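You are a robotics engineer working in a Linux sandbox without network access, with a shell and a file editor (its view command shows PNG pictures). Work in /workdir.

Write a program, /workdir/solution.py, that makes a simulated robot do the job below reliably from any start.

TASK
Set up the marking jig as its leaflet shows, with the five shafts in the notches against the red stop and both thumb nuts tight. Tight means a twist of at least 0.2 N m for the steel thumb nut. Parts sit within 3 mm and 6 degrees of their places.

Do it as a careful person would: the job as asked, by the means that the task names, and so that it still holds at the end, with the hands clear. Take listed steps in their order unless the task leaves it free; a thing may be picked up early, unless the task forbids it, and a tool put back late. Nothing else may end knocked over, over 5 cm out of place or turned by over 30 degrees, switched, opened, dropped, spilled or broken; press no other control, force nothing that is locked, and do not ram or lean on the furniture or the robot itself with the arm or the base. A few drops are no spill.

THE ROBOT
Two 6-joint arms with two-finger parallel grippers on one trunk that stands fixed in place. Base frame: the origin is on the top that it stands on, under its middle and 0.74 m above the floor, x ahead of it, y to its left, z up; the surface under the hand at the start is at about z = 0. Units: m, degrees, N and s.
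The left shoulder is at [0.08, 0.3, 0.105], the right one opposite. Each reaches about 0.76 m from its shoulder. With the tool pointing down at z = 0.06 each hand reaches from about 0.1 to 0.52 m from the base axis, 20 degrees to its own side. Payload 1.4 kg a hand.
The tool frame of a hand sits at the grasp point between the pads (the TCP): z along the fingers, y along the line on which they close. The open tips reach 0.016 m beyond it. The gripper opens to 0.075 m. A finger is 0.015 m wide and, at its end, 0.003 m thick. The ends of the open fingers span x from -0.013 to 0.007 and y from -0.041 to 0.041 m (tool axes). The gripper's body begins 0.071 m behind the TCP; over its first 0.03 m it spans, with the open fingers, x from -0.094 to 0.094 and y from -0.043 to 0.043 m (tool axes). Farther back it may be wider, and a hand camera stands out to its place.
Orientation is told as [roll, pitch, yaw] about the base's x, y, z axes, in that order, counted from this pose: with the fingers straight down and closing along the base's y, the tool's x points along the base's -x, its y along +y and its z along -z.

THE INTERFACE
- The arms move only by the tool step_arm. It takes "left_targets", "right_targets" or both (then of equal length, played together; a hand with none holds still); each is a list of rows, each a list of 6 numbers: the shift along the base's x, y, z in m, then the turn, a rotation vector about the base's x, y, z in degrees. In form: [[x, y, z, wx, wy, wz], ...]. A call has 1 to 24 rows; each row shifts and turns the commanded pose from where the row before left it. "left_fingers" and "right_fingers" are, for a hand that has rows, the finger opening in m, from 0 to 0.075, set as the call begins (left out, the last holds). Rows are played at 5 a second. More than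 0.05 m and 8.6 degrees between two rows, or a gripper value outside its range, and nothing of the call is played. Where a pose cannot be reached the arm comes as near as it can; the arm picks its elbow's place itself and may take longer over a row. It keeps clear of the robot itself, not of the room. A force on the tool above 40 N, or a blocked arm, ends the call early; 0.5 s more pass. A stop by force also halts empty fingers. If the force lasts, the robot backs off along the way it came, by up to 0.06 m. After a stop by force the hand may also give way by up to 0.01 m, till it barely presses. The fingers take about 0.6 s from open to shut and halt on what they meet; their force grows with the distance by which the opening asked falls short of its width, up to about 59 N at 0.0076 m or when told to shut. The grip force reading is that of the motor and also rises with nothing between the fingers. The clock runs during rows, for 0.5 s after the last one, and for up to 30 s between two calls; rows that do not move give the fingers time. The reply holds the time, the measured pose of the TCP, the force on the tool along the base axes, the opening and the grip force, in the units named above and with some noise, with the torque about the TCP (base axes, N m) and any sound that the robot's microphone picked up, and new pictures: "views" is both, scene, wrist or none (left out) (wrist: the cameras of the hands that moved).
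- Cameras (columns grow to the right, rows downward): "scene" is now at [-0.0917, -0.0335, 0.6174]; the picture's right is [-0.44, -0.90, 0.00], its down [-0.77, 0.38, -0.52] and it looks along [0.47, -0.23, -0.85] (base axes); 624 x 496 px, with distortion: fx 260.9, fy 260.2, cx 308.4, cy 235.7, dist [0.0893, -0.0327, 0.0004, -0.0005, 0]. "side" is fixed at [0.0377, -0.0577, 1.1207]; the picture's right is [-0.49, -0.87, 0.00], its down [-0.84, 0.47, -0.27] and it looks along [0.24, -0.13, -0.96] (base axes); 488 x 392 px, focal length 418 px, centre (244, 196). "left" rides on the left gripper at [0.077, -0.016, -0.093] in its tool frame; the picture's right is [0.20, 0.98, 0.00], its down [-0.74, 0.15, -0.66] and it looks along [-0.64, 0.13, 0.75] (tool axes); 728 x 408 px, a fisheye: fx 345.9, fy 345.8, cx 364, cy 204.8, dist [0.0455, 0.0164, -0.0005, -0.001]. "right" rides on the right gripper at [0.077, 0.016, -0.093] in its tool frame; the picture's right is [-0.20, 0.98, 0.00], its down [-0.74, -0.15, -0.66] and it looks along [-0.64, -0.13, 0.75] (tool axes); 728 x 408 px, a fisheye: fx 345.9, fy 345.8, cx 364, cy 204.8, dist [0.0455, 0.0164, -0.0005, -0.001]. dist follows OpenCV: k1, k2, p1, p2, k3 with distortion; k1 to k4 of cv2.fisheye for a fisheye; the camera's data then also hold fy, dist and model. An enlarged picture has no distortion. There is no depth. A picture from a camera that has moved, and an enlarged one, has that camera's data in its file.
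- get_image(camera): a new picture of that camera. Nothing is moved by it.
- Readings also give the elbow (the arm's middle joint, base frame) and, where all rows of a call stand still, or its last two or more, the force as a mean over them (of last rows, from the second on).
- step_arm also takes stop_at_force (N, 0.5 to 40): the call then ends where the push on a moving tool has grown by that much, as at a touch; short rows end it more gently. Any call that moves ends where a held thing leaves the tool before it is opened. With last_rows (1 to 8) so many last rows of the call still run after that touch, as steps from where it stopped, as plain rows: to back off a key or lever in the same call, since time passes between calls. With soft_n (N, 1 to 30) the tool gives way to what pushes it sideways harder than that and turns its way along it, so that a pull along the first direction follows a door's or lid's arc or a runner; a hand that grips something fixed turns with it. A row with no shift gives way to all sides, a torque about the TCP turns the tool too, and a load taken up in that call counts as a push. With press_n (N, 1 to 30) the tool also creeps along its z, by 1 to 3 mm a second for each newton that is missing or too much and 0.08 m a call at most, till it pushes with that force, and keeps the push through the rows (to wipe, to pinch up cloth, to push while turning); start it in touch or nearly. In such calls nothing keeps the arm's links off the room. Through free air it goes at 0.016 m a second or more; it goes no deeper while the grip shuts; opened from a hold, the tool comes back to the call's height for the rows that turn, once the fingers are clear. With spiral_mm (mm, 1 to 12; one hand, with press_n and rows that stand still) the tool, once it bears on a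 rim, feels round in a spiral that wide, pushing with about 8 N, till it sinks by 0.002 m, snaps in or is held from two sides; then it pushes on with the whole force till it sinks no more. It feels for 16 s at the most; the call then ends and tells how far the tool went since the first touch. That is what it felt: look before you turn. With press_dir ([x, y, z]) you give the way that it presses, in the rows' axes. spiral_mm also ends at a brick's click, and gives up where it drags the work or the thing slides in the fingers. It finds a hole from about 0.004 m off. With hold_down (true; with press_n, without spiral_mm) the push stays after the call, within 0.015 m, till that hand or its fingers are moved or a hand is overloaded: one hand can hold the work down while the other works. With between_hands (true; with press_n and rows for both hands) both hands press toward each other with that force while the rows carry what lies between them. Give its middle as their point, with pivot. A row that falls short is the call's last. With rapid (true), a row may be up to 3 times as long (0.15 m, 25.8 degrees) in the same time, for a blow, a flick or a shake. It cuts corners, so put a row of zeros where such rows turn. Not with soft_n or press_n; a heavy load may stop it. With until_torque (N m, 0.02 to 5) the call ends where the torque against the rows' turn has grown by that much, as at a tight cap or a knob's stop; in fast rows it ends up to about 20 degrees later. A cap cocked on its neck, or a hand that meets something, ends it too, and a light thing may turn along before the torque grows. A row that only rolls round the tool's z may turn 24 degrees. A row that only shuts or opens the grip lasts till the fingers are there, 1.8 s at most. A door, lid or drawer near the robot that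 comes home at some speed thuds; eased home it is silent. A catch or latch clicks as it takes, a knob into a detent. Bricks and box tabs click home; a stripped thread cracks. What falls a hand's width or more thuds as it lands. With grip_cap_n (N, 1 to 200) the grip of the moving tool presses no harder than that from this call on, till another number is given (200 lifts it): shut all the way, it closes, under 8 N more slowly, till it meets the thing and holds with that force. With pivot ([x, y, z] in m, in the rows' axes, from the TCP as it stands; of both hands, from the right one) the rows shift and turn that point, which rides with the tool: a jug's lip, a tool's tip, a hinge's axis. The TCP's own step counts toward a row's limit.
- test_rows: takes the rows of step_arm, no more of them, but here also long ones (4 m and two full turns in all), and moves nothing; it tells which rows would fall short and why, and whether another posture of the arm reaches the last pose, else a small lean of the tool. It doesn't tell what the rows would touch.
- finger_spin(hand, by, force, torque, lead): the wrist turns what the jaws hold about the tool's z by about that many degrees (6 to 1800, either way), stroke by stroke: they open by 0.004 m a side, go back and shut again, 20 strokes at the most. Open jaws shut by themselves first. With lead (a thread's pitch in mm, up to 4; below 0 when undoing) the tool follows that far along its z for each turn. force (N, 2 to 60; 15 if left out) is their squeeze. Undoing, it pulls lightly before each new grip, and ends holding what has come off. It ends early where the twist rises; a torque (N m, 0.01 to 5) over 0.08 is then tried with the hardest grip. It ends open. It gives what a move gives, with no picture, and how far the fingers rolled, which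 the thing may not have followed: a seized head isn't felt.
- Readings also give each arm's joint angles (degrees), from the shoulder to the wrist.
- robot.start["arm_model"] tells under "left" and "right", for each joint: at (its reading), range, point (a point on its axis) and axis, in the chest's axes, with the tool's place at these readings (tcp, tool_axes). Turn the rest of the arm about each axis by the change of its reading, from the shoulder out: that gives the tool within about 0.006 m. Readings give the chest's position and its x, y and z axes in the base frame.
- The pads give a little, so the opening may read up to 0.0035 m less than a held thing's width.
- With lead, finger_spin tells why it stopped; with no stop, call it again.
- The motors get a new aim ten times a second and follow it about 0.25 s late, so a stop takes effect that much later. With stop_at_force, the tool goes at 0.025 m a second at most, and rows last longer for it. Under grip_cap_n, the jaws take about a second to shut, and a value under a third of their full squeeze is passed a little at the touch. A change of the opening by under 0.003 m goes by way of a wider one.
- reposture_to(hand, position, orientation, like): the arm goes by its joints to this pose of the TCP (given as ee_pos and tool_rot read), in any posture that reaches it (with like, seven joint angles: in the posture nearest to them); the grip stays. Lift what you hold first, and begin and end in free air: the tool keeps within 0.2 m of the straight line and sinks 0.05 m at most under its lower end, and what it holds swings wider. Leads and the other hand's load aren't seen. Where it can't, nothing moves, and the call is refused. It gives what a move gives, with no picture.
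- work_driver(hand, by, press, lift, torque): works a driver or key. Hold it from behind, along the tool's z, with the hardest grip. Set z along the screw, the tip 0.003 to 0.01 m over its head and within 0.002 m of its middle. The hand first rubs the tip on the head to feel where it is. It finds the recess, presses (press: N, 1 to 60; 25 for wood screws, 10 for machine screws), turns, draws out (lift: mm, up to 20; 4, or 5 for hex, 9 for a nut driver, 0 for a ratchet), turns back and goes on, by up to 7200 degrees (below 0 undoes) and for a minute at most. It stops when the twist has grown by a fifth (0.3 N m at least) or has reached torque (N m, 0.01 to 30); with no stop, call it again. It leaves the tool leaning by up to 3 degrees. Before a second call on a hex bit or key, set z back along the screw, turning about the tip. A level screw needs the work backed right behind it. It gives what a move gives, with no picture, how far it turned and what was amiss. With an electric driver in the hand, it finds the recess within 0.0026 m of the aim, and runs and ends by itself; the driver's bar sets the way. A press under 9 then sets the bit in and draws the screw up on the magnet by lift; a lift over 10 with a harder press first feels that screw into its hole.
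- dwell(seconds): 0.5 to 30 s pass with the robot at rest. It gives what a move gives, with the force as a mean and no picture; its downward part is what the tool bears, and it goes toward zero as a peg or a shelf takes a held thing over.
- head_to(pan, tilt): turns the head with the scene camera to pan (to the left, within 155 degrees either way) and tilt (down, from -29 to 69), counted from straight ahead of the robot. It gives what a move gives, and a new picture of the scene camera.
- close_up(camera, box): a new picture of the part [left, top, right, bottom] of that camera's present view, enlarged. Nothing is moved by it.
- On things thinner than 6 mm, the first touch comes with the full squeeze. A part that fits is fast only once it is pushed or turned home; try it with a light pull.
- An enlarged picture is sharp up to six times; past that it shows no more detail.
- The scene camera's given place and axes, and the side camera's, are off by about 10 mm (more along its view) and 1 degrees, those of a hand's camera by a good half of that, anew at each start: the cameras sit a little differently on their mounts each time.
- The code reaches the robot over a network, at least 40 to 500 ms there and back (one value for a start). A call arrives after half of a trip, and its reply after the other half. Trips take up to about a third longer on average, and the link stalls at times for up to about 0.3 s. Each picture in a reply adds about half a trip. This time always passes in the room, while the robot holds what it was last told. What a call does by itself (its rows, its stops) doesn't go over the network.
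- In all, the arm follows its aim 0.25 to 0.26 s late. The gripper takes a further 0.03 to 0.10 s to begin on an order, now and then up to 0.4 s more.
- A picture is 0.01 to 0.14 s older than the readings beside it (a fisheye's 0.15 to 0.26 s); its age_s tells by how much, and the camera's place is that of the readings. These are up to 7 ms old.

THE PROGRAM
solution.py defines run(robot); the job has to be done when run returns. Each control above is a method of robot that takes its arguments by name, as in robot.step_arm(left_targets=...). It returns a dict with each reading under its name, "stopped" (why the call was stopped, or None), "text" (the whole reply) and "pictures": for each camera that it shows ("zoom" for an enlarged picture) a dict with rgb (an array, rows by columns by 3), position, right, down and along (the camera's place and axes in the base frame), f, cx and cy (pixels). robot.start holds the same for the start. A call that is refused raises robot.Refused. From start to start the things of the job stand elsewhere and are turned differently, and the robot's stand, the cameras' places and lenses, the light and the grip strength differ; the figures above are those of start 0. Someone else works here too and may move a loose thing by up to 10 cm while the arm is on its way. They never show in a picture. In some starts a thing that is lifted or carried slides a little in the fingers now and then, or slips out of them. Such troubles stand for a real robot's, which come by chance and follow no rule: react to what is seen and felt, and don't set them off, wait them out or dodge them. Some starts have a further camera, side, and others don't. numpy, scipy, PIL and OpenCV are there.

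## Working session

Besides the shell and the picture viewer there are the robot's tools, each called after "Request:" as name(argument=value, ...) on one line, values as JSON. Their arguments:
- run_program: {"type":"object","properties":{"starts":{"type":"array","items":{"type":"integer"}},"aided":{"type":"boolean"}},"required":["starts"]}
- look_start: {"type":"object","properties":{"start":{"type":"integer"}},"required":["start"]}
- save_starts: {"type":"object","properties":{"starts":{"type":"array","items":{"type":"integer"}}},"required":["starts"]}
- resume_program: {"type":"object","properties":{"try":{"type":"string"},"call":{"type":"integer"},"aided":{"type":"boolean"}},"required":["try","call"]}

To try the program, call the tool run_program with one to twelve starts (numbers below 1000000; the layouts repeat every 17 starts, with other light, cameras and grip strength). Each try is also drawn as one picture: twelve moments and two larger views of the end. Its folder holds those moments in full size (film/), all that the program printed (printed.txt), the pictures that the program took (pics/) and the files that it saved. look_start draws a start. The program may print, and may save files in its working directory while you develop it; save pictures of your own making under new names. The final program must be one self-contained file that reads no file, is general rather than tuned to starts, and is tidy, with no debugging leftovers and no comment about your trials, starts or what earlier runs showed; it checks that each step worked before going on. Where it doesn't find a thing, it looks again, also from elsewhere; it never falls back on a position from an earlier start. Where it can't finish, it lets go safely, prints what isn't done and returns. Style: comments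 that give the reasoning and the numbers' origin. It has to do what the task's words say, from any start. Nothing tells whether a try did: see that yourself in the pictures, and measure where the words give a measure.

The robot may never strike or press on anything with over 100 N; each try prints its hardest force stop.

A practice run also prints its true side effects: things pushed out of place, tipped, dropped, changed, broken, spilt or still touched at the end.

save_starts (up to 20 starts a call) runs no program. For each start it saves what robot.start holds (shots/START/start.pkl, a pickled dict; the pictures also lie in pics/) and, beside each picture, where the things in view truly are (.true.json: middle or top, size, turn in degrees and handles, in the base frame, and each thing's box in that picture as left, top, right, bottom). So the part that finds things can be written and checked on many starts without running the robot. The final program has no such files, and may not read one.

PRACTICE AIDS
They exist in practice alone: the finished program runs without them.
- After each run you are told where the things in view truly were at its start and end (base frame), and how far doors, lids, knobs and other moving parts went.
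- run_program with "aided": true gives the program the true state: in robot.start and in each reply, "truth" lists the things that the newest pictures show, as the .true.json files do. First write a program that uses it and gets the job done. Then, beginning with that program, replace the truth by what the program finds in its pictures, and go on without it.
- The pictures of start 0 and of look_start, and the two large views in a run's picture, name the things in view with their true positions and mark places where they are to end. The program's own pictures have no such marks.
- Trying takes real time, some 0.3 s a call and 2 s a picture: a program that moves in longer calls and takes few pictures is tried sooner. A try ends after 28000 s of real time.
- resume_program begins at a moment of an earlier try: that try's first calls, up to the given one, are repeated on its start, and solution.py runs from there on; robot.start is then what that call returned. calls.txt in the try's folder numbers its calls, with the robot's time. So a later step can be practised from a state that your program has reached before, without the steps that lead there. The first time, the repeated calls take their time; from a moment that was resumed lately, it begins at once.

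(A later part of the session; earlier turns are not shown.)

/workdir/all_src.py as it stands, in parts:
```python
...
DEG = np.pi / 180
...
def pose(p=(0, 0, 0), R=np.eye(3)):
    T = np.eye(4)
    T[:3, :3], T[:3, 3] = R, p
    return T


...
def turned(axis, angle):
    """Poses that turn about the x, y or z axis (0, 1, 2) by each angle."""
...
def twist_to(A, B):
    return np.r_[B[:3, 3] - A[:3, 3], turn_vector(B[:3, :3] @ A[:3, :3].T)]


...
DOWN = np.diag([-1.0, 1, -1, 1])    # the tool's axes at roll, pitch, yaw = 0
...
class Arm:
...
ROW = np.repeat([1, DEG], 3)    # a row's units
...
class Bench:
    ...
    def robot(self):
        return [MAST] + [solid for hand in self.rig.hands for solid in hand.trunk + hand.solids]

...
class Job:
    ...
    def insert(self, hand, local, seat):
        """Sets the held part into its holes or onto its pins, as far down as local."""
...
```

```bash
cd /workdir && cat src/h_bench.py
```

```text
# ---------------------------------------------------------------------------
# The bench: what lies on it, and where there is room.
# ---------------------------------------------------------------------------

class Terrain:
    """The heights over the bench in mm, one cell to the mm; 255 stands for a wall."""
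    CORNER, SIZE = np.array([-0.25, -0.95]), np.array([1050, 1750])

    def __init__(self, solids, ground=None):
        self.maps = {0: np.zeros(self.SIZE, np.uint8) if ground is None else ground.copy()}
        for solid in solids:
            for planes, corners in zip(solid.shape.planes, solid.shape.corners):
                self.paint(planes @ inverse(solid.T), *self.cells(apply(solid.T, corners)))

    def cells(self, points):
        return [((points[..., k] - self.CORNER[k]) / MM + 0.5).clip(0, self.SIZE[k] - 1).astype(np.int32)
                for k in (0, 1)]

    def paint(self, planes, i, j):
        window = np.s_[i.min():i.max() + 1, j.min():j.max() + 1]
        x, y = (index * MM + corner for index, corner in zip(np.ogrid[window], self.CORNER))
        top, bottom = np.inf, -np.inf
        for a, b, c, d in np.unique(planes, axis=0):
            z = -(a * x + b * y + d) / (c if abs(c) > 1e-9 else 1e-9)
            top, bottom = (np.minimum(top, z), bottom) if c > -1e-9 else (top, np.maximum(bottom, z))
        height = np.where(top > bottom, np.rint(top / MM), 0).clip(0, 255).astype(np.uint8)
        self.maps[0][window] = np.maximum(self.maps[0][window], height)

    def room(self, points, margin=0):
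        """How high points are over all that lies within margin (mm) of them; a margin below 0 forgives."""
        if margin not in self.maps:
            self.maps[margin] = (cv2.dilate if margin > 0 else cv2.erode)(self.maps[0], disc(abs(margin)))
        heights = self.maps[margin][tuple(self.cells(points))]
        return np.where(heights == 255, -1, points[..., 2] - heights * MM)

    def away(self, height=0):
        """For each cell, how many mm it is from anything over this height."""
        return cv2.distanceTransform((self.maps[0] <= height).astype(np.uint8), cv2.DIST_L2, 5)

    def bears(self, shape, T):
        """Whether a thing can rest at T: what it touches has to lie all around under its middle."""
        points = apply(T, shape.skin(4 * MM))
        touching = (points[self.room(points, 2) < 2.5 * MM, :2] - T[:2, 3]) / MM
        if not len(touching):
            return False
        return cv2.pointPolygonTest(cv2.convexHull(touching.astype(np.float32)), (0, 0), True) > -4


class Kind(NamedTuple):
    count: int
    colour: str
    turn: int             # degrees about the vertical after which its outline is the same again
    attitudes: tuple      # the ways it may lie: turns about its x and y in degrees, and what they cost


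UPRIGHT = ((0, 0, 0),)
KINDS = {    # in the order of the search: large things first, since small ones may lie on them
    "plate": Kind(1, "dark", 180, UPRIGHT),
    "board": Kind(1, "pale", 180, UPRIGHT),
    "rack": Kind(1, "pale", 180, UPRIGHT),
    "leaflet": Kind(2, "pale", 360, UPRIGHT),
    "bar": Kind(1, "brass", 180, UPRIGHT),
    "stop": Kind(1, "red", 180, ((0, 0, 0), (90, 0, 0.03))),
    "rail": Kind(2, "steel", 180, ((0, 0, 0), (90, 0, 0.03), (-90, 0, 0.03))),
    "shaft": Kind(5, "steel", 180, ((0, 90, 0), (0, 78, 0.04), (0, 102, 0.04))),
    "sleeve": Kind(2, "brass", 180, ((0, 0, 0), (0, 90, 0.02))),
    "nut": Kind(2, "steel", 360, ((0, 0, 0), (0, 180, 0), (0, 28, 0.05), (0, 56, 0.02), (0, 90, 0.02),
                                 (0, 122, 0.05), (0, 150, 0.05))),
    "dowel": Kind(2, "steel", 180, ((0, 0, 0), (0, 90, 0.02))),
}
FIXTURES = ("plate", "board", "rack", "leaflet")
RODS = ("shaft", "sleeve", "nut", "dowel")
SOCKETS = {    # where things are kept: 10 mm deep in holes, over pegs, in the rack's notches
    **{("plate", kind): [seat.T for seat in SEATS if seat.kind == kind] for kind in KINDS},
    ("board", "dowel"): [pose(np.array([x, y, 21]) * MM) for x, y in BOARD_HOLES],
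    ("board", "nut"): [pose(np.array([x, y, 23.5]) * MM) for x, y in BOARD_HOLES + [(0, -28), (0, 28)]],
    ("board", "sleeve"): [pose(np.array([x, y, 29.5]) * MM) for x, y in BOARD_HOLES + [(0, -28), (0, 28)]],
    ("rack", "shaft"): [pose(np.array([x, 0, 20]) * MM) @ turned(0, np.pi / 2) for x in NOTCHES],
}
MAST = Solid(SHAPES["mast"], pose())


@functools.cache
def attitudes(kind):
    """The costs and poses in which kind may lie on the bench. From one to the next, its ends move by 4 mm."""
    found, turn_range = [], KINDS[kind].turn * DEG
    for roll, pitch, cost in KINDS[kind].attitudes:
        attitude = turned(1, pitch * DEG) @ turned(0, roll * DEG)
        corners = apply(attitude, SHAPES[kind].hull)
        attitude[2, 3] = 0 if kind in FIXTURES else -corners[:, 2].min()
        count = int(turn_range * np.linalg.norm(corners[:, :2], axis=1).max() / (4 * MM))
        headings = np.linspace(0, turn_range, count, endpoint=False)
        if kind in RODS and pitch % 180 == 0:
            headings = [0]
        elif kind == "leaflet":    # it faces its reader
            headings = headings[np.cos(headings) > 0.97]
        found += [(cost, turned(2, heading) @ attitude) for heading in headings]
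    return found


class Bench:
    def __init__(self, rig):
        self.rig, self.belief = rig, rig.belief
        self.things = []
        self.mistakes = []    # what a near look did not bear out
        self.failures = []    # each hand and pose of the tool at which something went wrong
        self.clutter = np.zeros(Terrain.SIZE, np.uint8)    # the heights of all that has no model
        self.stale = True     # whether things may no longer be as they are believed to be

    def all(self, *kinds):
        return [thing for thing in self.things if thing.kind in kinds]

    @property
    def plate(self):
        if not self.all("plate"):
            raise Trouble("the plate is not in sight")
        return self.all("plate")[0]

    @property
    def robot(self):
        return [MAST] + [solid for hand in self.rig.hands for solid in hand.trunk + hand.solids]

    @property
    def turrets(self):
        return [Solid(SHAPES["sweep"], hand.stand @ pose(hand.arm.base)) for hand in self.rig.hands]

    def but(self, *bodies):
        """All that can hide something, but for these."""
        robot = [solid for hand in self.rig.hands for solid in hand.solids + hand.trunk[1:]]
        return [thing for thing in self.things if thing not in bodies] + robot

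    def terrain(self, *without):
        standing = [thing for thing in self.things if thing not in without and thing.parent not in self.rig.hands]
        return Terrain(standing + self.turrets + [MAST], self.clutter)

    @property
    def loose(self):
        return [thing for thing in self.things if thing.kind not in FIXTURES and not thing.seat]

    def on_plate(self, part):
        points = apply(inverse(self.plate.T) @ part.T, part.shape.skin(4 * MM))
        return (np.abs(points[:, :2]) < np.array([118, 63]) * MM).all(1).any()

    def burdens(self, part):
        """The loose things that part would take along if it were lifted."""
        points = apply(part.T, part.shape.skin(3 * MM))
        points = np.vstack([points + rise * MM * Z for rise in (5, 10, 16, 24)])
        return [other for other in self.loose if other is not part and other.at[2] > part.at[2] + MM
                and np.linalg.norm(other.at - part.at) < other.shape.reach + part.shape.reach
                and other.shape.distance(apply(inverse(other.T), points)).min() < -1.5 * MM]

    def add(self, body, doubt):
        self.things.append(body)
        self.belief.enrol(body, doubt)

    def remove(self, body):
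        self.things.remove(body)
        self.belief.drop(body)

    def disbelieve(self, body):
        self.mistakes.append(Body(body.kind, body.T))
        self.remove(body)

    def sight(self, view, body, need=0.6, jump=None):
        """Looks for body near its place. If the picture bears it out, the belief learns from that.

        With jump, a covariance, it may also have slipped or been moved. In a wide search some
        pose always fits by chance, the more so for a small thing, so it has to fit much better.
        """
        doubt, others = self.belief.between(body, view.carrier), self.but(body)
        seen = view.locate(body.shape, body.T, doubt, others)
        if jump is not None and seen.support < 0.85:
            far = view.locate(body.shape, body.T, doubt + jump, others)
            if far.support > max(seen.support + 0.1 + 2 / (far.count + 1), 0.55):
                self.belief.rehang(body, body.parent, jump)
                seen, doubt = far, doubt + jump
        if seen.support >= need:
            self.belief.learn(body, view.carrier, twist_to(body.T, seen.T), doubt, seen.doubt)
        return seen

    def identify(self, view, nut):
        """From afar a nut looks much the same whichever way up it is. So from near, every way is tried.

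        Its faces are circles, which two tilts show alike. But the wrong tilt changes with the
        view, so the last three looks have their say too. A flat nut gets a lead, since its sides
        mirror the bench and hardly show; one that is truly tilted wins by twice as much.
        """
        def same(A, B):
            return A[:3, 2] @ B[:3, 2] > np.cos(12 * DEG)

        def standing(way):
            merit, T = way
            past = [max([-0.15] + [lead for lead, other in look if same(T, other)]) for look in nut.verdicts[-3:]]
            prior = 0.09 * same(T, nut.T) if held else 0.03 * same(T, nut.T) + 0.08 * (abs(T[2, 2]) > 0.97)
            return merit + sum(past) + prior

        held = nut.parent is view.carrier
        doubt = self.belief.between(nut, view.carrier) + spread(2 if held else (7, 7, 2), 9)
        ways = [pose(nut.at) @ turned(2, heading * DEG) @ turned(1, tilt * DEG)
                for _, tilt, _ in KINDS["nut"].attitudes for heading in range(0, 360, 30 if tilt % 180 else 360)]
        others, found = self.but(nut), []
        for T in [nut.T] + [T for T in ways if not held or abs(T[:3, 2] @ view.carrier.T[:3, 1]) < 0.3]:
            seen = view.locate(nut.shape, T, doubt, others, tries=2000, keep=2)
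            found.append((seen.merit - 3 / (seen.count + 1), seen.T))
        if DEBUG: DEBUG('identify', [(standing(way), way[1], way[0]) for way in found])
        best, top = max(found, key=standing)[1], max(merit for merit, _ in found)
        nut.verdicts.append([(merit - top, T) for merit, T in found])
        if not same(best, nut.T):
            sight = best[:3, 3] - view.T[:3, 3]
            ground, lowest = (apply(T, nut.shape.hull)[:, 2].min() for T in (nut.T, best))
            nut.T = best if held else shifted(best, sight * (ground - lowest) / sight[2])
            self.belief.rehang(nut, nut.parent, spread(2 if held else (2, 2, 0.5), 6))

    def orient(self, view, target):
        """Fixes a hand's camera by what it sees of the bench. False if that is not as it should be.

        One thing alone may fit in a wrong pose, so all are first sought as one rigid scene.
        """
        hand = view.carrier
        near = [thing for thing in self.things if thing is not hand.held and thing.kind != "leaflet"
                and np.linalg.norm(thing.at - hand.T[:3, 3]) < 0.2 + thing.shape.reach]
        votes = {thing: view.samples(thing.shape, thing.T, self.but(thing))[3].sum() for thing in near}
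        near = sorted((thing for thing in near if votes[thing] > 6), key=votes.get, reverse=True)
        if sum(votes[thing] for thing in near if thing is not target or thing.kind == "plate") < 25:
            return True
        scenery, largest = view.scenery(near, self.but()), near[0]
        # If the scene is not found, the arm gets a share of its first doubt back; but loose things may have moved.
        for share in (0, 0.1, 1) if largest.kind in FIXTURES else (0, 0.1):
            self.belief.loosen(hand, share * np.diag(hand.SIGMAS ** 2))
            doubt = self.belief.between(largest, hand) + spread(1.2, 0.3)
            seen = view.locate(scenery, largest.T, doubt, [], keep=6)
            fit = view.score(*view.samples(scenery, seen.T, [])[1:3], 3) if seen.count else 0
            if DEBUG: DEBUG('orient', share, fit, seen, twist_to(largest.T, seen.T), near)
            if fit > 0.5 and seen.surprise < 3.8 + share:
                self.belief.learn(largest, hand, twist_to(largest.T, seen.T), doubt, seen.doubt)
                for thing in near[:3]:
                    if thing is not target and votes[thing] > 12:
                        self.stale |= self.sight(view, thing, 0.62).support < 0.25
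                return True
        return False

    def sketches(self, view, kind, strange):
        """Slides drawings of kind over the pixels of its colour. Returns scores, costs and poses."""
        shape, spec = SHAPES[kind], KINDS[kind]
        coloured = cv2.dilate(view.colours[spec.colour].astype(np.uint8), disc(4))
        coloured &= 1 - cv2.erode(view.shadow(self.all(kind) + self.robot), disc(8))
        if kind != "leaflet":    # a small thing can lean against the foot of a wall or a leaflet
            coloured &= 1 - cv2.erode(view.colours["vast"] | view.shadow(self.all("leaflet")), np.ones((81, 81)))
        # Other things lie on a fixture, and the sides of steel mirror the bench.
        filled = coloured | view.colours["other"] & (kind in FIXTURES) | ~view.covered & (kind == "leaflet")
        pixels = np.argwhere(coloured[::4, ::4])[:, ::-1] * 4
        patches = pixels // int(0.26 * view.f) @ [1, 1000]    # within 15 degrees a drawing hardly changes
        found = []
        for patch, (cost, attitude) in itertools.product(np.unique(patches), attitudes(kind)):
            spots = pixels[patches == patch]
            middle = spots.mean(0, keepdims=True)
            T = pose(view.ground(middle, attitude[2, 3])[0], attitude[:3, :3])
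            core = view.project(apply(T, shape.core))[0] - middle
            spots = spots[view.read(filled, spots + core[:, None]).mean(0) > (0.8 if kind in FIXTURES else 0.5)]
            if len(spots):
                _, drawing, normals = view.ballot(shape, T, [], 60)
                if not len(drawing):
                    continue
                scores = view.novelty(drawing + (spots - middle)[:, None], normals) - cost
                # Print is full of edges too, but has no bare bench around it.
                corners = cv2.convexHull((drawing - middle).astype(np.float32))[:, 0]
                scores -= 0.4 * view.read(strange, spots + (corners + 14 * unit(corners))[:, None]).mean(0)
                best = np.argsort(-scores)[:12]
                found += zip(scores[best], itertools.repeat(cost), view.ground(spots[best], T[2, 3]),
                             itertools.repeat(T[:3, :3]))
        return [(cost, pose(*where)) for _, cost, *where in sorted(found, key=lambda sketch: -sketch[0])[:3000]]

    def guesses(self, view, kind, terrain, strange):
        """Distinct poses in which a thing of this kind may lie, each with its cost and its covariance."""
        taken, guesses, apart = [], [], (25 if kind in FIXTURES else 9) * MM
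        for cost, T in self.sketches(view, kind, strange):
            near = [other for other in taken if np.linalg.norm(other[:3, 3] - T[:3, 3]) < apart]
            if len(near) > 2 or any(np.trace(other[:3, :3].T @ T[:3, :3]) > 2.97 for other in near):
                continue
            taken.append(T)
            rests = [T] if kind in FIXTURES else self.rests(view, kind, T, terrain)
            if kind not in FIXTURES + RODS and len(rests) and rests[0][2, 3] > T[2, 3] + 3 * MM:
                # A long part may have just one end on something.
                guesses.append((cost + 0.04, shifted(T, (rests[0] - T)[:3, 3] / 2), spread((50, 50, 6), 7)))
            for rested in rests:
                if cost > 0.03:    # it leans on something
                    doubt = spread((50, 50, 4), 8)
                else:
                    doubt = spread((50, 50, 1 if rested[2, 3] > T[2, 3] else 0.5),
                                   (3, 3, 5) if kind in RODS else (0.4, 0.4, 3))
                guesses.append((cost, rested, doubt))
                if kind == "plate":
                    guesses.append((cost, rested @ turned(2, np.pi), doubt))
            if len(taken) >= (6 if kind in FIXTURES else 12) * KINDS[kind].count:
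                break
        for holder in self.things:
            for T in SOCKETS.get((holder.kind, kind), []):
                guesses.append((-0.12 if kind == "dowel" else -0.03, holder.T @ T, spread((1.5, 1, 0.5), 1)))
        return guesses

    def rests(self, view, kind, T, terrain):
        """The poses on the line of sight to T at which a thing comes to lie on what is there already."""
        rise = (view.T[:3, 3] - T[:3, 3]) / (view.T[2, 3] - T[2, 3])
        poses = shifted(np.tile(T, (45, 1, 1)), np.arange(45)[:, None] * MM * rise)
        free = terrain.room(apply(poses, SHAPES[kind].skin(4 * MM)), -2).min(1) > -0.5 * MM
        return poses[free & np.r_[True, ~free[:-1]]]

    def fit(self, view, kind, T, doubt):
        """The Sighting of a thing that an overview's drawing has put at T."""
        body = Body(kind, T)
        self.add(body, doubt)
        doubt, others = self.belief.between(body, view.carrier), self.but(body)
        self.remove(body)
        starts = [T]
        if kind in FIXTURES:    # it lies within 4 mm of that line of sight, but the camera's height is unsure
            sight = np.r_[unit(T[:3, 3] - view.T[:3, 3]), 0, 0, 0]
            across = (np.diag([1, 1, 1, 0, 0, 0]) - np.outer(sight, sight)) / (4 * MM) ** 2
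            starts = view.search(body.shape, T, np.linalg.inv(np.linalg.inv(doubt) + across), others)[0]
        return max((view.refine(body.shape, start, T, doubt, others, 5) for start in starts),
                   key=lambda seen: seen.merit)

    def discover(self, view, kind):
        """Adds the things of this kind that are still unknown, as far as the overview shows them."""
        shape, terrain, known, fits = SHAPES[kind], Terrain(self.things), len(self.all(kind)), []
        strange = view.colours["other"] & ~self.explained(view, 3)
        for cost, T, doubt in self.guesses(view, kind, terrain, strange):
            seen = self.fit(view, kind, T, doubt)
            covers = view.shadow([Solid(shape, seen.T)])
            if seen.support < 0.3 or kind != "leaflet" and view.covered[covers > 0].mean() < 0.9:
                continue
            # A look-alike within some other thing borrows known edges, or has more of that thing around it.
            fresh = view.novelty(*view.ballot(shape, seen.T, self.but(), 60)[1:])
            x, y, w, h = cv2.boundingRect(covers)
            window = np.s_[max(y - 9, 0):y + h + 9, max(x - 9, 0):x + w + 9]
            around = cv2.dilate(covers[window], disc(8)) > cv2.dilate(covers[window], disc(4))
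            cost += 0.5 * strange[window][around].mean()
            cost += 0.15 * (1 - seen.count / len(view.samples(shape, seen.T, [])[0]))    # for what is hidden
            cost += 0.12 * sum(wrong.kind == kind and misfit(wrong, seen.T) < 7 * MM for wrong in self.mistakes)
            if kind not in FIXTURES and not terrain.bears(shape, seen.T):
                cost += 0.15
            fits.append(((seen.merit + fresh) / 2 - cost, seen, T, doubt, covers > 0))
        for score, seen, T, doubt, covers in sorted(fits, key=lambda fit: -fit[0]):
            twin = view.shadow(self.all(kind))[covers].mean() > 0.35
            if DEBUG and not twin: DEBUG('found', kind, score, seen)
            if score > 0.45 and not twin and len(self.all(kind)) < KINDS[kind].count:
                body = Body(kind, T)
                self.add(body, doubt)
                before = self.belief.between(body, view.carrier)
                seen = view.refine(shape, seen.T, T, before, self.but(body), 2)
                self.belief.learn(body, view.carrier, twist_to(T, seen.T), before, seen.doubt)
                view.erase(body, self.but(body))
        if known < len(self.all(kind)) < KINDS[kind].count:    # those just found may have crowded out the rest
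            self.discover(view, kind)

    def explained(self, view, rim):
        """The pixels within rim of a known thing, or within 20 mm of the robot, which is known less well."""
        robot = cv2.dilate(view.shadow(self.robot), np.ones((57, 57)))
        return (cv2.dilate(view.shadow(self.things), disc(rim)) | robot) > 0

    def survey(self, view, kinds=KINDS):
        """Checks what is known against an overview, and seeks in it what is missing."""
        for thing in [thing for kind in kinds for thing in self.all(kind)]:
            if not thing.parent:    # what sits in the jig is half hidden; that is checked from near
                seen = self.sight(view, thing, 0.5, spread((6, 6, 0.3), (0.2, 0.2, 3)))
                if seen.support < 0.45 and seen.count > 12:
                    self.remove(thing)
        if not self.all("plate"):    # if it has been moved, what sits on it has gone along
            riders = [thing for thing in self.things if thing.seat]
            self.things = [thing for thing in self.things if not thing.seat]
            self.discover(view, "plate")
            for rider in riders:
                if self.all("plate"):
                    rider.parent = self.plate
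                    self.things.append(rider)
                else:
                    self.belief.drop(rider)
        missing = [kind for kind in kinds if len(self.all(kind)) < KINDS[kind].count]
        for thing in self.things if missing else []:
            view.erase(thing, self.but(thing))
        for kind in missing:
            self.discover(view, kind)

    def chart(self, view):
        """Maps all that is not bench and has no model, as high as it could be and still look like this."""
        other = cv2.dilate(view.colours["other"].astype(np.uint8), disc(3)) | ~view.covered
        strange = (view.colours["other"] & ~self.explained(view, 6)).astype(np.uint8)
        strange = cv2.morphologyEx(strange, cv2.MORPH_OPEN, disc(3))
        cells = np.moveaxis(np.indices((*Terrain.SIZE // 5, 1)), 0, -1)[:, :, 0]
        points = (5 * cells + [2, 2, 0]) * MM + [*Terrain.CORNER, 0]
        heights, standing = np.zeros(cells.shape[:2], np.uint8), None
        for z in range(0, 260, 10):
            pixels = view.project(points + z * MM * Z)[0]
            if z <= 20:    # the sides of a low steel thing do not show, only its top
                heights[view.read(strange, pixels) > 0] = 35
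            standing = view.read(strange, pixels) if z == 0 else standing & view.read(other, pixels)
            heights[standing > 0] = min(max(z + 10, 35), 255)
        self.clutter = cv2.dilate(np.kron(heights, np.ones((5, 5), np.uint8)), disc(4))

    def embolden(self, parts):
        """The chart errs on the safe side. Where that leaves no way to these parts, it is cut down a step.

        Low clutter right at a part is most likely that part. False if nothing is left to cut.
        """
        away = Terrain(parts).away()
        own = (away < 25) & (self.clutter > 0) & (self.clutter <= 35)
        tall = (away < 130) & (self.clutter > 45) & (self.clutter < 255)
        self.clutter[own] = 0
        self.clutter[tall] = np.maximum(0.7 * self.clutter[tall], 45)
        return own.any() or tall.any()
DEBUG = None
```

```bash
cd /workdir && grep -E 'LEG|TROUBLE' runs/024_start76/log.txt | cut -c1-260 | tail -30; cat lg.sh
```

```text
[23 51s] LEG dowel right cost0.0 last=True from[370 -49 21] tilt0 to[282 -358 22] tilt0 grip[-1 1 18] cpu77
[42 80s] LEG dowel right cost0.2 last=True from[425 -39 20] tilt8 to[192 -350 22] tilt7 grip[-1 2 18] cpu82
[65 112s] LEG stop right cost0.0 last=True from[297 -561 13] tilt1 to[237 -353 31] tilt0 grip[-1 0 11] cpu87
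[85 139s] LEG rail right cost0.3 last=True from[100 -546 11] tilt0 to[240 -319 27] tilt0 grip[1 0 7] cpu93
[106 168s] LEG rail right cost0.4 last=True from[391 -676 11] tilt7 to[244 -272 27] tilt8 grip[-0 0 8] cpu97
[130 204s] LEG sleeve right cost0.5 last=True from[210 29 15] tilt8 to[346 -305 32] tilt7 grip[-2 -1 15] cpu104
[152 238s] LEG sleeve right cost5.2 last=True from[386 32 15] tilt0 to[139 -287 61] tilt0 grip[-0 1 15] cpu126
[173 284s] TROUBLE the sleeve is not in its seat
[185 290s] LEG sleeve right cost9.4 last=False from[139 -287 32] tilt30 to[180 -500 15] tilt30 grip[-5 -5 17] cpu148
[190 320s] LEG shaft right cost0.7 last=True from[164 -166 21] tilt2 to[306 -302 40] tilt0 grip[-0 11 1] cpu154
[210 353s] LEG shaft right cost0.7 last=True from[174 -136 21] tilt0 to[274 -299 40] tilt0 grip[-0 11 1] cpu162
[229 386s] LEG shaft right cost0.7 last=True from[184 -105 21] tilt2 to[242 -297 40] tilt0 grip[-0 11 1] cpu171
[249 418s] LEG shaft right cost0.7 last=True from[194 -75 19] tilt1 to[210 -295 40] tilt0 grip[-0 11 1] cpu178
[271 452s] LEG shaft right cost0.5 last=True from[203 -44 20] tilt1 to[178 -292 40] tilt0 grip[-0 11 1] cpu184
[294 487s] LEG shaft right cost0.7 last=True from[305 -305 40] tilt0 to[305 -304 40] tilt0 grip[0 11 1] cpu191
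[298 493s] LEG shaft right cost0.7 last=True from[273 -303 40] tilt1 to[273 -301 40] tilt0 grip[0 11 1] cpu193
[302 499s] LEG shaft right cost0.7 last=True from[241 -300 40] tilt1 to[241 -299 40] tilt0 grip[0 11 1] cpu195
[306 504s] LEG shaft right cost0.6 last=True from[209 -295 39] tilt0 to[209 -296 40] tilt0 grip[0 11 1] cpu197
[310 509s] LEG shaft right cost0.6 last=True from[177 -292 40] tilt0 to[177 -293 40] tilt0 grip[0 11 1] cpu199
[314 514s] LEG bar right cost0.7 last=True from[453 -440 6] tilt1 to[241 -298 51] tilt0 grip[-1 0 14] cpu201
[351 593s] LEG nut right cost0.0 last=True from[461 -246 9] tilt1 to[345 -307 65] tilt0 grip[-0 0 13] cpu207
[473 856s] LEG nut right cost0.9 last=True from[433 -165 23] tilt2 to[138 -289 67] tilt0 grip[0 -0 13] cpu231
[491 885s] TROUBLE the nut is held up over the jig
[515 913s] LEG nut right cost5.4 last=False from[203 -513 13] tilt9 to[220 40 15] tilt6 grip[-9 -0 3] cpu271
[534 982s] LEG nut right cost3.2 last=True from[231 44 9] tilt39 to[139 -287 66] tilt15 grip[-2 0 13] cpu299
[636 1139s] TROUBLE the nut does not catch its thread
[659 1166s] LEG nut right cost5.3 last=False from[238 -473 11] tilt21 to[320 -500 10] tilt30 grip[-4 0 12] cpu348
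[677 1229s] LEG nut right cost2.4 last=True from[320 -500 9] tilt8 to[139 -287 67] tilt8 grip[4 0 13] cpu361
[705 1278s] TROUBLE the right hand is held up
[727 1304s] TROUBLE the right hand is held up
#!/bin/bash
# lg.sh run from to [grep-v] [width]: log lines by call number
awk -v a=$2 -v b=$3 '{n=substr($1,2)+0; if(n>=a&&n<=b)print}' /workdir/runs/$1/log.txt | sed -e 's/ sd\[[^>]*>.*//' -e 's/step_arm //' -e 's/ x\[[^]]*\]//' -e 's/ cpu[0-9.]*//' -e 's/000000[0-9]*//' -e 's/ press_dir=\[0, 0, -1\]//' -e 's/\[0.0 0.0 0.0 0.0 0.0 0.0\]//' -e 's/ [0-9]*s\] */] /' -e 's/; the commanded pose is now the measured one//' -e 's/\(left\|right\)_fingers/f/' -e 's/ | .*//' | grep -v "${4:-@@@}" | cut -c1-${5:-190}
```

```bash
cd /workdir && ./lg.sh 024_start76 478 492 'orient\|see [a-z]* s' 330
```

```text
[478] .  r2[2.4 -1.8 -3.7 -0.5 0.0 0.4] ->[436.7 -165.0 58.0][3.6 1.6 61.0] F[1 -0 0] M[-0.03 -0.02 0.00] w36.0 
[479] .  r2[2.4 1.4 4.2 0.0 -0.4 0.1] ->[439.4 -163.4 59.2][3.3 1.7 61.2] F[-3 -1 -1] M[0.02 0.01 0.00] w36.0 
[480] .  r3[-0.5 -0.8 -26.0 0.0 0.1 -0.2] ->[439.5 -163.9 35.5][3.4 1.7 61.2] F[-0 -1 2] M[0.04 0.01 -0.03] w36.0 
[481] . f=0.0 r3 ->[439.2 -164.4 32.9][3.4 1.7 61.1] F[1 0 1] M[-0.01 -0.01 0.00] w24.4 
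[482] .  r5[0.1 -0.1 21.5 0.1 -0.2 0.0] ->[440.1 -163.5 50.6][3.4 1.7 61.1] F[6 2 0] M[-0.01 0.01 0.01] w24.4 
[483] .  r2[-1.3 -1.0 5.9 -0.1 0.2 0.0] ->[437.7 -165.3 53.7][3.7 2.1 61.1] F[-0 1 -2] M[0.00 -0.02 -0.03] w24.4 
[484] .  r2[0.7 0.9 2.4 0.1 -0.2 0.0] ->[438.4 -163.9 57.2][3.6 1.9 61.2] F[-2 -1 -1] M[-0.02 0.00 0.00] w24.4 
[485] identify 0.79(0.70)@2 0.79(0.70)@2 0.76(0.67)@2 0.74(0.65)@2 0.73(0.64)@4 0.60(0.60)@30 0.53(0.53)@29
[485] see nut* s0.70 n84 z2.1 off[0.1 -1.2 -0.8 -0.6 -0.8 0.1]
[485] START_NUT
[485] look tool[435.6 -163.2 57.2] held[0.9 -0.2 11.2] z[-0.00 0.02 -1.00] nut@plate[-180.9 -155.3 45.0] z[-0.032 -0.010 0.999] TRUE[-179.4 -152.2 48.0] tilt0
[486] .  r15[-295.4 -122.1 67.0 2.8 0.1 -43.8] ->[143.8 -287.0 128.3][1.4 1.5 17.8] F[1 -1 1] M[0.03 0.05 0.01] w24.4 
[487] see nut* s0.72 n84 z0.6 off[-0.2 -0.1 0.3 -0.3 0.4 -0.0]
[487] look tool[136.8 -291.7 127.2] held[1.1 -0.2 10.9] z[-0.01 0.02 -1.00] nut@plate[105.2 -1.2 116.7] z[-0.007 -0.011 1.000] TRUE[106.5 -0.7 117.0] tilt2
[488] .  r5[3.1 4.4 -39.3 0.7 -0.6 -0.3] ->[144.4 -286.4 124.9][1.4 1.4 17.7] F[0 -0 0] M[0.01 0.06 0.00] w24.4 
[489] see nut* s0.75 n83 z0.5 off[-0.2 -0.1 0.2 -0.2 0.3 -0.0]
[489] look tool[137.7 -291.3 123.5] held[1.3 -0.2 10.7] z[-0.02 0.02 -1.00] nut@plate[104.7 -1.5 113.2] z[-0.010 -0.014 1.000] TRUE[105.5 -0.8 114.0] tilt2
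[490] .  r4[2.1 3.1 -35.5 0.7 -0.8 -0.3] ->[144.3 -286.5 124.9][1.4 1.5 17.7] F[-0 -0 -1] M[0.00 0.02 -0.01] w24.4 
[491] .  r5[2.7 3.0 -35.8 0.5 -0.6 -0.3] ->[144.3 -286.5 124.9][1.4 1.5 17.7] F[-0 -1 0] M[0.00 0.02 0.01] w24.4 
[491] TROUBLE the nut is held up over the jig
[491] RECOVER
[491] SAVED recover
[492] .  r11[-9.4 -10.2 108.3 -1.8 2.0 0.9] ->[144.2 -286.8 134.5][1.4 1.5 17.6] F[-1 -1 -1] M[0.00 -0.03 0.01] w24.4 
[492] UNLOAD
```

```bash
cd /workdir && grep -l test_rows *.py old/* 2>/dev/null; cat dev_solution.py; sed -n 1,200p devrun.py | cut -c1-220
```

```text
all_src.py
import sys; sys.path.insert(0,'/workdir')
from devrun import *
Job.ATTEMPTS=8
def run(robot): main(robot)
import sys,os,time,pickle,traceback
sys.path.insert(0,'/workdir')
import lib
from lib import *
LOG=open('log.txt','w',buffering=1)
G={'n':0,'pic':0,'clock':0,'job':None,'view':None,'truth':None,'drawn':[],'t0':time.time(),'limit':5400}
def log(*a): print(f"[{G['n']} {G['clock']:.0f}s]",*a,file=LOG)
def fmt(v,p=1): return '['+' '.join(f'{x:.{p}f}' for x in np.ravel(v))+']'
class Spy:
    def __init__(s,robot): s._r=robot; s.start=robot.start; s.Refused=robot.Refused
    def __getattr__(s,name):
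        f=getattr(s._r,name)
        def g(**k):
            if time.time()-G['t0']>G['limit']: raise RuntimeError('dev time limit')
            flush(); r=f(**k); G['n']+=1; G['clock']=r.get('clock',G['clock']) or G['clock']
            if r.get('truth'): G['truth']=r['truth']
            if name!='close_up':
                hs=[h for h in('left','right') if h+'_targets' in k or k.get('hand')==h]
                t=name+' '+' '.join(f"{a}={b}" for a,b in k.items() if not a.endswith('targets'))
                for h in hs:
                    if h+'_targets' in k:
                        R=np.array(k[h+'_targets']); t+=f" {h[0]}{len(R)}{fmt(R.sum(0)*[1e3,1e3,1e3,1,1,1])}"
                    t+=f" ->{fmt(np.array(r[h+'_ee_pos'])*1e3)}{fmt(r[h+'_tool_rot'])} F{fmt(r[h+'_ft_force'],0)} M{fmt(r[h+'_ft_torque'],2)} w{r[h+'_grip_width']*1e3:.1f}"
                if r.get('stopped'): t+=' STOPPED '+str(r['stopped'])
                extra=[l for l in r.get('text','').split('\n') if l.strip() and not l.startswith(('left','right','clock','chest','head pan'))]
                log('  .',t,' | '.join(extra)[:400])
            return r
        return g
def wrap(cls,name,before=None,after=None):
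    f=getattr(cls,name)
    def g(self,*a,**k):
        if before: before(self,*a,**k)
        r=f(self,*a,**k)
        if after: after(r,self,*a,**k)
        return r
    setattr(cls,name,g)
_sight=Bench.sight
def sight(self,view,body,*a,**k):
    T=body.T; L=inverse(view.carrier.T)@T; d=np.sqrt(np.diag(self.belief.between(body,view.carrier)))*U
    seen=_sight(self,view,body,*a,**k); G['view']=view; G['drawn'].append((body,Body(body.kind,seen.T),view.carrier.T@L@inverse(T)))
    G['drawn'][-1][1].T=view.carrier.T@L@inverse(T)@seen.T
    if type(view) is View or seen.support<.6: log(f"    see {body.kind}{'*' if isinstance(body.parent,Hand) else ''} s{seen.support:.2f} n{seen.count} z{seen.surprise:.1f} off{fmt(twist_to(T,seen.T)*U)} sd{fmt(d)}>{fmt(n
    return seen
Bench.sight=sight
_view=Hand.view
def flush():
    v=G['view']; job=G['job']
    if v is not None and type(v) is View and job:
        bodies={b:(b if b in job.bench.things else s) for b,s,_ in G['drawn']}
        im=draw(v,list(bodies.values()),job.bench.but(*bodies)); cv2.imwrite(f"k{G['n']:04d}.jpg",im,[1,88])
        hand=v.carrier; t=f"  look tool{fmt(hand.T[:3,3]*1e3)}"
        if hand.held: t+=f" held{fmt(hand.held.local[:3,3]*1e3)} z{fmt(hand.held.local[:3,2],2)}"
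        log(t+truth_text(job,hand.held or G['drawn'][-1][0]))
    G['view']=None; G['drawn']=[]
def truth_text(job,part):
    if part is None or not job.bench.all('plate'): return ''
    job.plate=job.bench.plate
    rel=inverse(job.plate.T)@part.T; t=f" {part.kind}@plate{fmt(rel[:3,3]*1e3)} x{fmt(rel[:3,0],3)} z{fmt(rel[:3,2],3)}"
    tr=G['truth'] or []; P=[x for x in tr if x['name']=='jig plate']; C=[x for x in tr if KIND.get(x['name'])==part.kind]
    if P: G['plate']=P[0]
    if C and 'plate' in G:
        c=min(C,key=lambda x:np.linalg.norm(np.array(x['centre'])-part.at)); Tp=truth_body(G['plate']).T
        if Tp[:3,0]@job.plate.T[:3,0]<0: Tp=Tp@turned(2,np.pi)
        t+=f" TRUE{fmt(apply(inverse(Tp),np.array(c['centre']))*1e3)} tilt{c['tilt']}"
    return t
def save(job,tag):
    r=job.rig.robot; job.rig.robot=None
    class P(pickle.Pickler):
        def persistent_id(s,o):
            if isinstance(o,Shape): return [k for k,v in SHAPES.items() if v is o][0]
    with open(f"state{G['n']}.pkl",'wb') as f: P(f).dump(job)
    job.rig.robot=r; log('SAVED',tag)
def load(path,robot):
    class Q(pickle.Unpickler):
        def persistent_load(s,k): return SHAPES[k]
    job=Q(open(path,'rb')).load(); job.rig.robot=robot; G['job']=job; G['n']=int(path.split('state')[-1][:-4]); return job
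def tiltof(T): return round(np.degrees(np.arccos(np.clip(-T[2,2],-1,1))))
def on_leg(job,leg,*a):
    save(job,'leg'); log(f"LEG {leg.part.kind} {leg.hand.name} cost{leg.cost:.1f} last={leg.topple is None} from{fmt(leg.part.at*1e3,0)} tilt{tiltof(leg.part.T@leg.grip)} to{fmt(leg.goal[:3,3]*1e3,0)} tilt{tiltof(leg.goa
wrap(Job,'carry_out',on_leg)
wrap(Job,'tighten',lambda job,*a:save(job,'tighten'))
wrap(Job,'recover',lambda job,*a:save(job,'recover'))
wrap(Job,'wring',None,lambda r,*a:log(f'WRING {r:.2f}'))
wrap(Job,'sits',None,lambda r,job,part,seat:log(f'SITS {r} {misfit(part,job.bench.plate.T@seat.T)*1e3:.1f}') if misfit(part,job.bench.plate.T@seat.T)<.01 else 0)
for n in ('pick','insert','lay','set_down','let_go','survey','seek','unload','recover','tighten','start_nut','confirm'):
    if hasattr(Job,n): wrap(Job,n,(lambda n:lambda *a,**k:log(n.upper()))(n))
def on_chart(r,b,view):
    rgb=view.rgb; view.rgb=rgb.clip(0,255).astype('u1'); im=draw(view,b.things,b.but(*b.things)); view.rgb=rgb
    cv2.imwrite(f"s{G['n']:04d}.jpg",im,[1,85]); log('THINGS',' '.join(f"{t.kind}{fmt(t.at*1e3,0)}" for t in b.things))
wrap(Bench,'chart',None,on_chart)
wrap(Hand,'calibrate',None,lambda r,h:log('CAL',h.name,r,fmt(twist_to(h.nominal,h.mount)*U)))
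def dbg(what,*a):
    if what=='orient': log(f"    orient share{a[0]} fit{a[1]:.2f} s{a[2].support:.2f} n{a[2].count} z{a[2].surprise:.1f} off{fmt(a[3]*U)} {','.join(t.kind[:2] for t in a[4])}")
    elif what=='identify': log('    identify',' '.join(f"{m:.2f}({o:.2f})@{np.degrees(np.arccos(T[2,2].clip(-1,1))):.0f}" for m,T,o in sorted(a[0],key=lambda x:-x[0])[:7]))
    elif what=='found':
        if G.get('lastkind')!=a[0]: G['k']=0
        G['lastkind']=a[0]; G['k']+=1
        if G['k']<=KINDS[a[0]].count+1: log(f"    cand {a[0]} {a[1]:.2f} s{a[2].support:.2f} {fmt(a[2].T[:3,3]*1e3,0)} z{fmt(a[2].T[:3,2],2)}")
lib.DEBUG=dbg
_init=Trouble.__init__
def tinit(s,*a): log('TROUBLE',*a); Exception.__init__(s,*a)
Trouble.__init__=tinit

def main(robot,state=None):
    job=load(state,Spy(robot)) if state else Job(Spy(robot)); G['job']=job
    try:
        job.work(); job.finish(); flush()
        save(job,'end'); print('undone',[s.kind for s in job.undone()])
    except Exception:
        log(traceback.format_exc()); print(traceback.format_exc()[-600:])

import fcntl,ctypes
_survey=Job.survey
def survey(self,*a,**k):
    self.pilot.fold(*self.rig.hands)
    with open(f'/tmp/survey{os.getpid()%5}.lock','w') as f:
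        try: return _survey(self,*a,**k)
        finally:
            flush(); ctypes.CDLL('libc.so.6').malloc_trim(0)
Job.survey=survey
```

```bash
cd /workdir && ./lg.sh 024_start76 696 727 'orient\|see [a-z]* s' 200; ./lg.sh 024_start76 160 173 'orient\|see [a-z]* s' 200
```

```text
[696] . press_n=3 r5[0.5 -2.8 1.2 -0.6 -0.3 -30.0] ->[154.4 -285.9 87.3][-1.4 7.1 -41.5] F[-2 -3 4] M[0.06 -0.16 0.08] w24.2 
[697] .  r5[1.6 -0.1 20.9 -0.1 -0.4 0.0] ->[152.7 -286.1 88.3][-1.8 7.4 -41.8] F[-6 2 -19] M[0.22 -0.27 0.00] w24.3 
[698] .  r3[-0.8 0.0 -18.7 0.1 0.7 -0.0] ->[153.6 -286.6 87.5][-1.8 7.3 -41.9] F[-2 1 0] M[0.08 -0.17 -0.02] w24.3 
[698] LET_GO
[699] . f=0.036 r3 ->[153.5 -286.3 86.9][-2.0 7.7 -42.2] F[0 0 0] M[0.01 -0.01 0.02] w36.1 
[700] .  r3[6.7 -0.8 36.7 -0.5 -2.3 -0.4] ->[160.3 -287.3 121.6][-0.7 5.7 -42.9] F[-1 1 -2] M[0.01 -0.08 0.01] w36.1 
[700] TIGHTEN
[700] SAVED tighten
[701] . f=0.036 r19[26.2 52.8 20.8 -13.9 -0.2 107.2] ->[185.4 -235.1 143.5][-8.7 8.2 63.6] F[0 -0 -1] M[0.00 0.01 -0.04] w36.1 
[702] look tool[181.1 -232.2 143.3] nut@plate[104.0 -5.0 74.7] z[-0.000 0.000 1.000] TRUE[104.8 -4.9 74.0] tilt0
[703] .  r7[-40.6 -47.1 -30.6 -18.9 16.0 0.7] ->[169.1 -254.6 129.4][-6.3 18.1 64.7] F[0 -1 0] M[0.06 -0.03 0.00] w36.1 
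[704] .  r5[-22.4 -25.5 -16.3 -10.6 9.2 0.1] ->[167.7 -256.5 127.1][-6.1 19.2 64.8] F[-0 -1 1] M[0.05 -0.03 -0.02] w36.1 
[705] .  r4[-20.5 -22.9 -13.8 -9.3 8.4 0.1] ->[161.5 -264.0 119.7][-4.7 23.1 65.5] F[-1 -0 0] M[0.02 0.00 0.01] w36.1 
[705] TROUBLE the right hand is held up
[705] RECOVER
[705] SAVED recover
[706] .  r10[58.4 65.5 37.4 27.1 -23.7 -0.1] ->[218.9 -200.7 154.7][-14.3 -10.7 64.4] F[0 0 0] M[-0.01 -0.02 -0.01] w36.1 
[707] .  r24[51.6 -100.3 329.0 25.6 -73.9 -58.1] ->[272.9 -299.7 481.7][178.7 -76.6 -178.6] F[-1 2 -0] M[0.09 0.12 -0.08] w36.1 
[708] .  r1[-23.8 0.0 26.8 -0.0 -6.7 0.0] ->[248.7 -299.3 507.7][178.3 -69.8 -178.1] F[1 -1 -3] M[0.04 -0.04 0.08] w36.1 
[708] SURVEY
[709] . head_to pan=0 tilt=60 
[719] THINGS plate[242 -301 -0] board[407 -101 -0] rack[185 -103 1] leaflet[522 -325 0] leaflet[521 378 -0] bar[242 -295 51] stop[238 -354 29] rail[241 -320 27] rail[245 -272 27] shaft[243 -298 40] sh
[719] TIGHTEN
[719] SAVED tighten
[720] . f=0.036 r12[68.6 -0.7 -327.4 -0.6 81.0 0.3] ->[317.8 -302.0 186.5][-1.0 -30.2 0.6] F[1 0 1] M[-0.02 -0.05 -0.01] w36.1 
[721] . f=0.036 r10[-147.2 29.7 -38.0 -10.8 27.3 36.5] ->[169.7 -269.1 145.7][-1.8 -0.9 37.8] F[1 0 1] M[0.04 -0.02 -0.02] w36.1 
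[722] look tool[165.2 -270.0 145.6] nut@plate[104.0 -5.0 75.1] z[-0.000 -0.000 1.000] TRUE[104.8 -4.9 74.0] tilt0
[723] .  r5[-24.3 -15.2 -32.5 -4.6 9.1 0.1] ->[143.8 -285.2 115.1][0.4 9.4 38.2] F[1 0 1] M[-0.01 -0.02 -0.02] w36.1 
[724] look tool[140.2 -285.5 113.5] nut@plate[104.1 -5.0 75.2] z[-0.000 -0.000 1.000] TRUE[104.8 -4.9 74.0] tilt0
[725] .  r4[0.1 0.7 -25.9 0.0 -0.6 -0.4] ->[144.8 -284.9 106.8][0.3 9.2 38.2] F[0 0 0] M[0.02 0.04 -0.01] w36.1 
[726] .  r3[-0.3 0.4 -18.1 -0.1 -0.0 -0.3] ->[144.8 -284.9 106.8][0.3 9.2 38.2] F[1 -0 0] M[0.02 0.01 0.03] w36.1 
[727] .  r3[-0.2 0.4 -17.2 -0.0 -0.4 -0.3] ->[144.8 -284.9 106.8][0.3 9.2 38.2] F[0 -0 0] M[-0.02 0.01 0.00] w36.1 
[727] TROUBLE the right hand is held up
[727] RECOVER
[727] SAVED recover
[160] .  r5[0.1 -0.1 21.9 0.1 -0.1 -0.0] ->[395.2 33.1 42.7][-1.9 -0.3 -71.6] F[-3 -3 -2] M[0.07 -0.03 0.03] w16.8 
[161] .  r2[0.6 0.6 8.9 0.0 -0.3 -0.0] ->[396.1 33.8 53.0][-1.7 -0.2 -71.6] F[0 0 -1] M[0.04 -0.04 0.01] w16.8 
[162] see sleeve* s0.82 n72 z0.4 off[-0.3 0.1 0.0 0.3 0.2 -0.0]
[162] INSERT
[162] look tool[385.8 34.1 52.5] held[-1.9 -0.0 13.3] z[-0.01 -0.00 -1.00] sleeve@plate[-114.6 -344.5 38.0] z[-0.002 -0.008 1.000] TRUE[-113.4 -344.2 40.0] tilt0
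[163] .  r15[-248.9 -317.4 77.6 1.5 -2.1 70.3] ->[148.9 -282.5 135.5][0.2 -1.1 -1.3] F[0 1 -0] M[0.01 -0.02 -0.02] w16.8 
[164] see sleeve* s0.82 n72 z0.6 off[-0.2 -0.0 0.1 -0.1 0.2 0.1]
[164] look tool[142.2 -285.4 135.1] held[-1.7 -0.1 13.2] z[-0.01 -0.00 -1.00] sleeve@plate[98.6 -6.7 122.1] z[0.033 0.002 0.999] TRUE[98.9 -6.4 122.0] tilt2
[165] .  r5[-3.8 -0.8 -37.0 0.0 1.9 -0.4] ->[142.6 -283.1 97.7][0.2 0.9 -1.8] F[0 2 1] M[-0.02 0.11 -0.08] w16.8 
[166] see sleeve* s0.71 n50 z0.2 off[0.0 0.0 0.1 0.0 -0.2 0.0]
[166] look tool[135.8 -286.3 97.3] held[-1.7 -0.1 13.1] z[-0.01 -0.00 -1.00] sleeve@plate[105.3 -5.2 84.4] z[0.001 -0.001 1.000] TRUE[105.8 -4.8 84.0] tilt0
[167] .  r2[2.4 0.1 2.1 0.0 0.0 0.2] ->[143.3 -283.1 98.6][0.4 1.4 -1.4] F[-1 1 -3] M[-0.02 -0.04 -0.07] w16.8 
[168] .  r2[1.4 -0.1 0.0 -0.3 -0.5 -0.2] ->[144.8 -282.8 98.0][0.3 1.2 -1.9] F[1 1 0] M[0.00 0.06 -0.04] w16.8 
[169] .  r3[-1.4 -0.2 -14.5 -0.0 0.4 -0.0] ->[144.7 -282.6 88.3][0.5 1.2 -2.5] F[2 2 3] M[-0.15 0.39 -0.07] w16.8 
[170] .  r3[-0.1 -0.0 -13.9 -0.0 0.1 -0.0] ->[144.5 -282.3 83.0][0.3 1.2 -3.3] F[2 1 2] M[-0.11 0.31 -0.17] w16.8 
[170] LET_GO
[171] . f=0.028 r3 ->[144.5 -282.2 82.6][0.3 1.3 -3.2] F[2 1 2] M[-0.20 0.40 -0.16] w27.8 
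[172] .  r3[-0.0 0.7 36.2 0.0 -0.1 0.1] ->[145.5 -282.2 114.2][0.4 0.9 -2.2] F[0 1 -0] M[0.02 -0.03 -0.04] w27.8 
[172] CONFIRM
[173] TROUBLE the sleeve is not in its seat
[173] RECOVER
[173] SAVED recover
[173] look tool[139.1 -285.7 113.4] sleeve@plate[104.0 -5.0 31.5] z[0.000 0.000 1.000] TRUE[103.8 -5.0 32.0] tilt0
```

```bash
cd /workdir && grep -n "test_rows" runs/*/calls.txt | head -5; sed -n 485,492p runs/024_start76/calls.txt | cut -c1-200; ls runs/024_start76/*.pkl | tail -12; ls runs | head -40
```

```text
runs/009_start0/calls.txt:64:64 105.6 s test_rows
runs/009_start0/calls.txt:66:66 107.0 s test_rows
runs/009_start0/calls.txt:68:68 108.4 s test_rows
runs/009_start0/calls.txt:70:70 109.6 s test_rows
runs/009_start0/calls.txt:72:72 110.8 s test_rows
485 876.1 s close_up
486 881.1 s step_arm
487 881.3 s close_up
488 882.9 s step_arm
489 883.0 s close_up
490 884.5 s step_arm
491 885.3 s step_arm
492 886.3 s step_arm
runs/024_start76/state534.pkl
runs/024_start76/state636.pkl
runs/024_start76/state65.pkl
runs/024_start76/state659.pkl
runs/024_start76/state677.pkl
runs/024_start76/state700.pkl
runs/024_start76/state705.pkl
runs/024_start76/state719.pkl
runs/024_start76/state727.pkl
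runs/024_start76/state741.pkl
runs/024_start76/state838.pkl
runs/024_start76/state85.pkl
002_start1
003_start0
004_start0
004_start18
004_start2
004_start3
005_start0
005_start1
005_start10
005_start11
005_start2
005_start3
005_start4
005_start5
005_start6
005_start7
005_start8
005_start9
006_start12
006_start13
006_start14
006_start15
006_start16
007_start0
007_start7
008_start0
009_start0
010_start0
011_start0
011_start12
011_start7
012_start0
012_start12
012_start4
012_start7
013_start0
014_start0
015_start0
015_start1
015_start10
```

View /workdir/runs/024_start76/k0173.jpg

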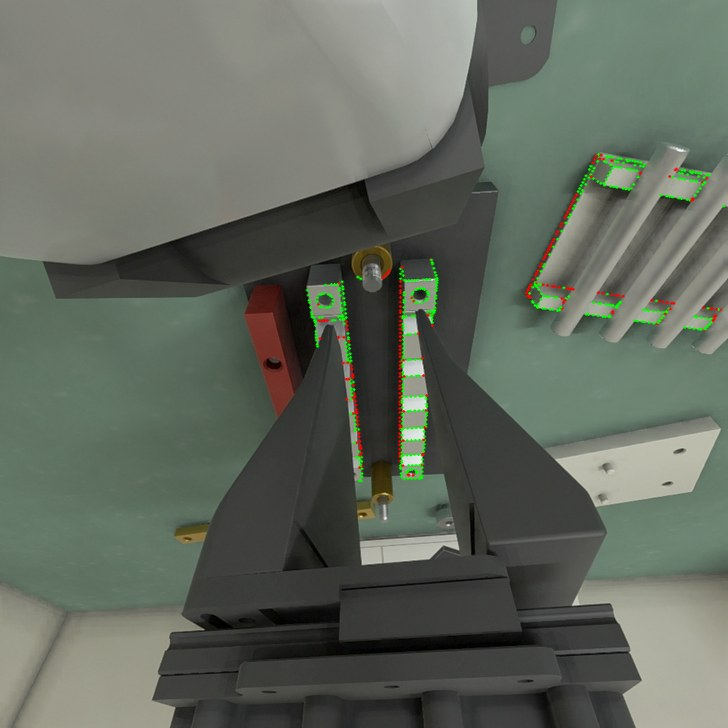

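```bash
cd /workdir && cat > solution.py <<'E'
import sys; sys.path.insert(0,'/workdir')
from lib import *
def run(robot):
    s=robot.start
    arm=Arm(-1)
    r=robot.step_arm(right_targets=[[0,0,0.04,0,0,0]]*2+[[0]*6]*2)
    R=Rotation.from_euler("xyz", r["right_tool_rot"], degrees=True).as_matrix()
    T0=pose(r['right_ee_pos'],R)@DOWN
    print(r['right_ee_pos'],r['right_tool_rot'],r['right_joint angles'])
    for yaw in (18,0,60,90):
        Ts=[T0]+[pose((.144,-.287,z))@turned(2,yaw*DEG)@DOWN for z in (.2,.14,.12,.10,.08,.06)]
        rows=[(twist_to(a,b)/ROW).tolist() for a,b in itertools.pairwise(Ts)]
        t=robot.test_rows(right_targets=rows)
        print(yaw,{k:v for k,v in t.items() if k not in('pictures',)})
E
```

```text
(no output)
```

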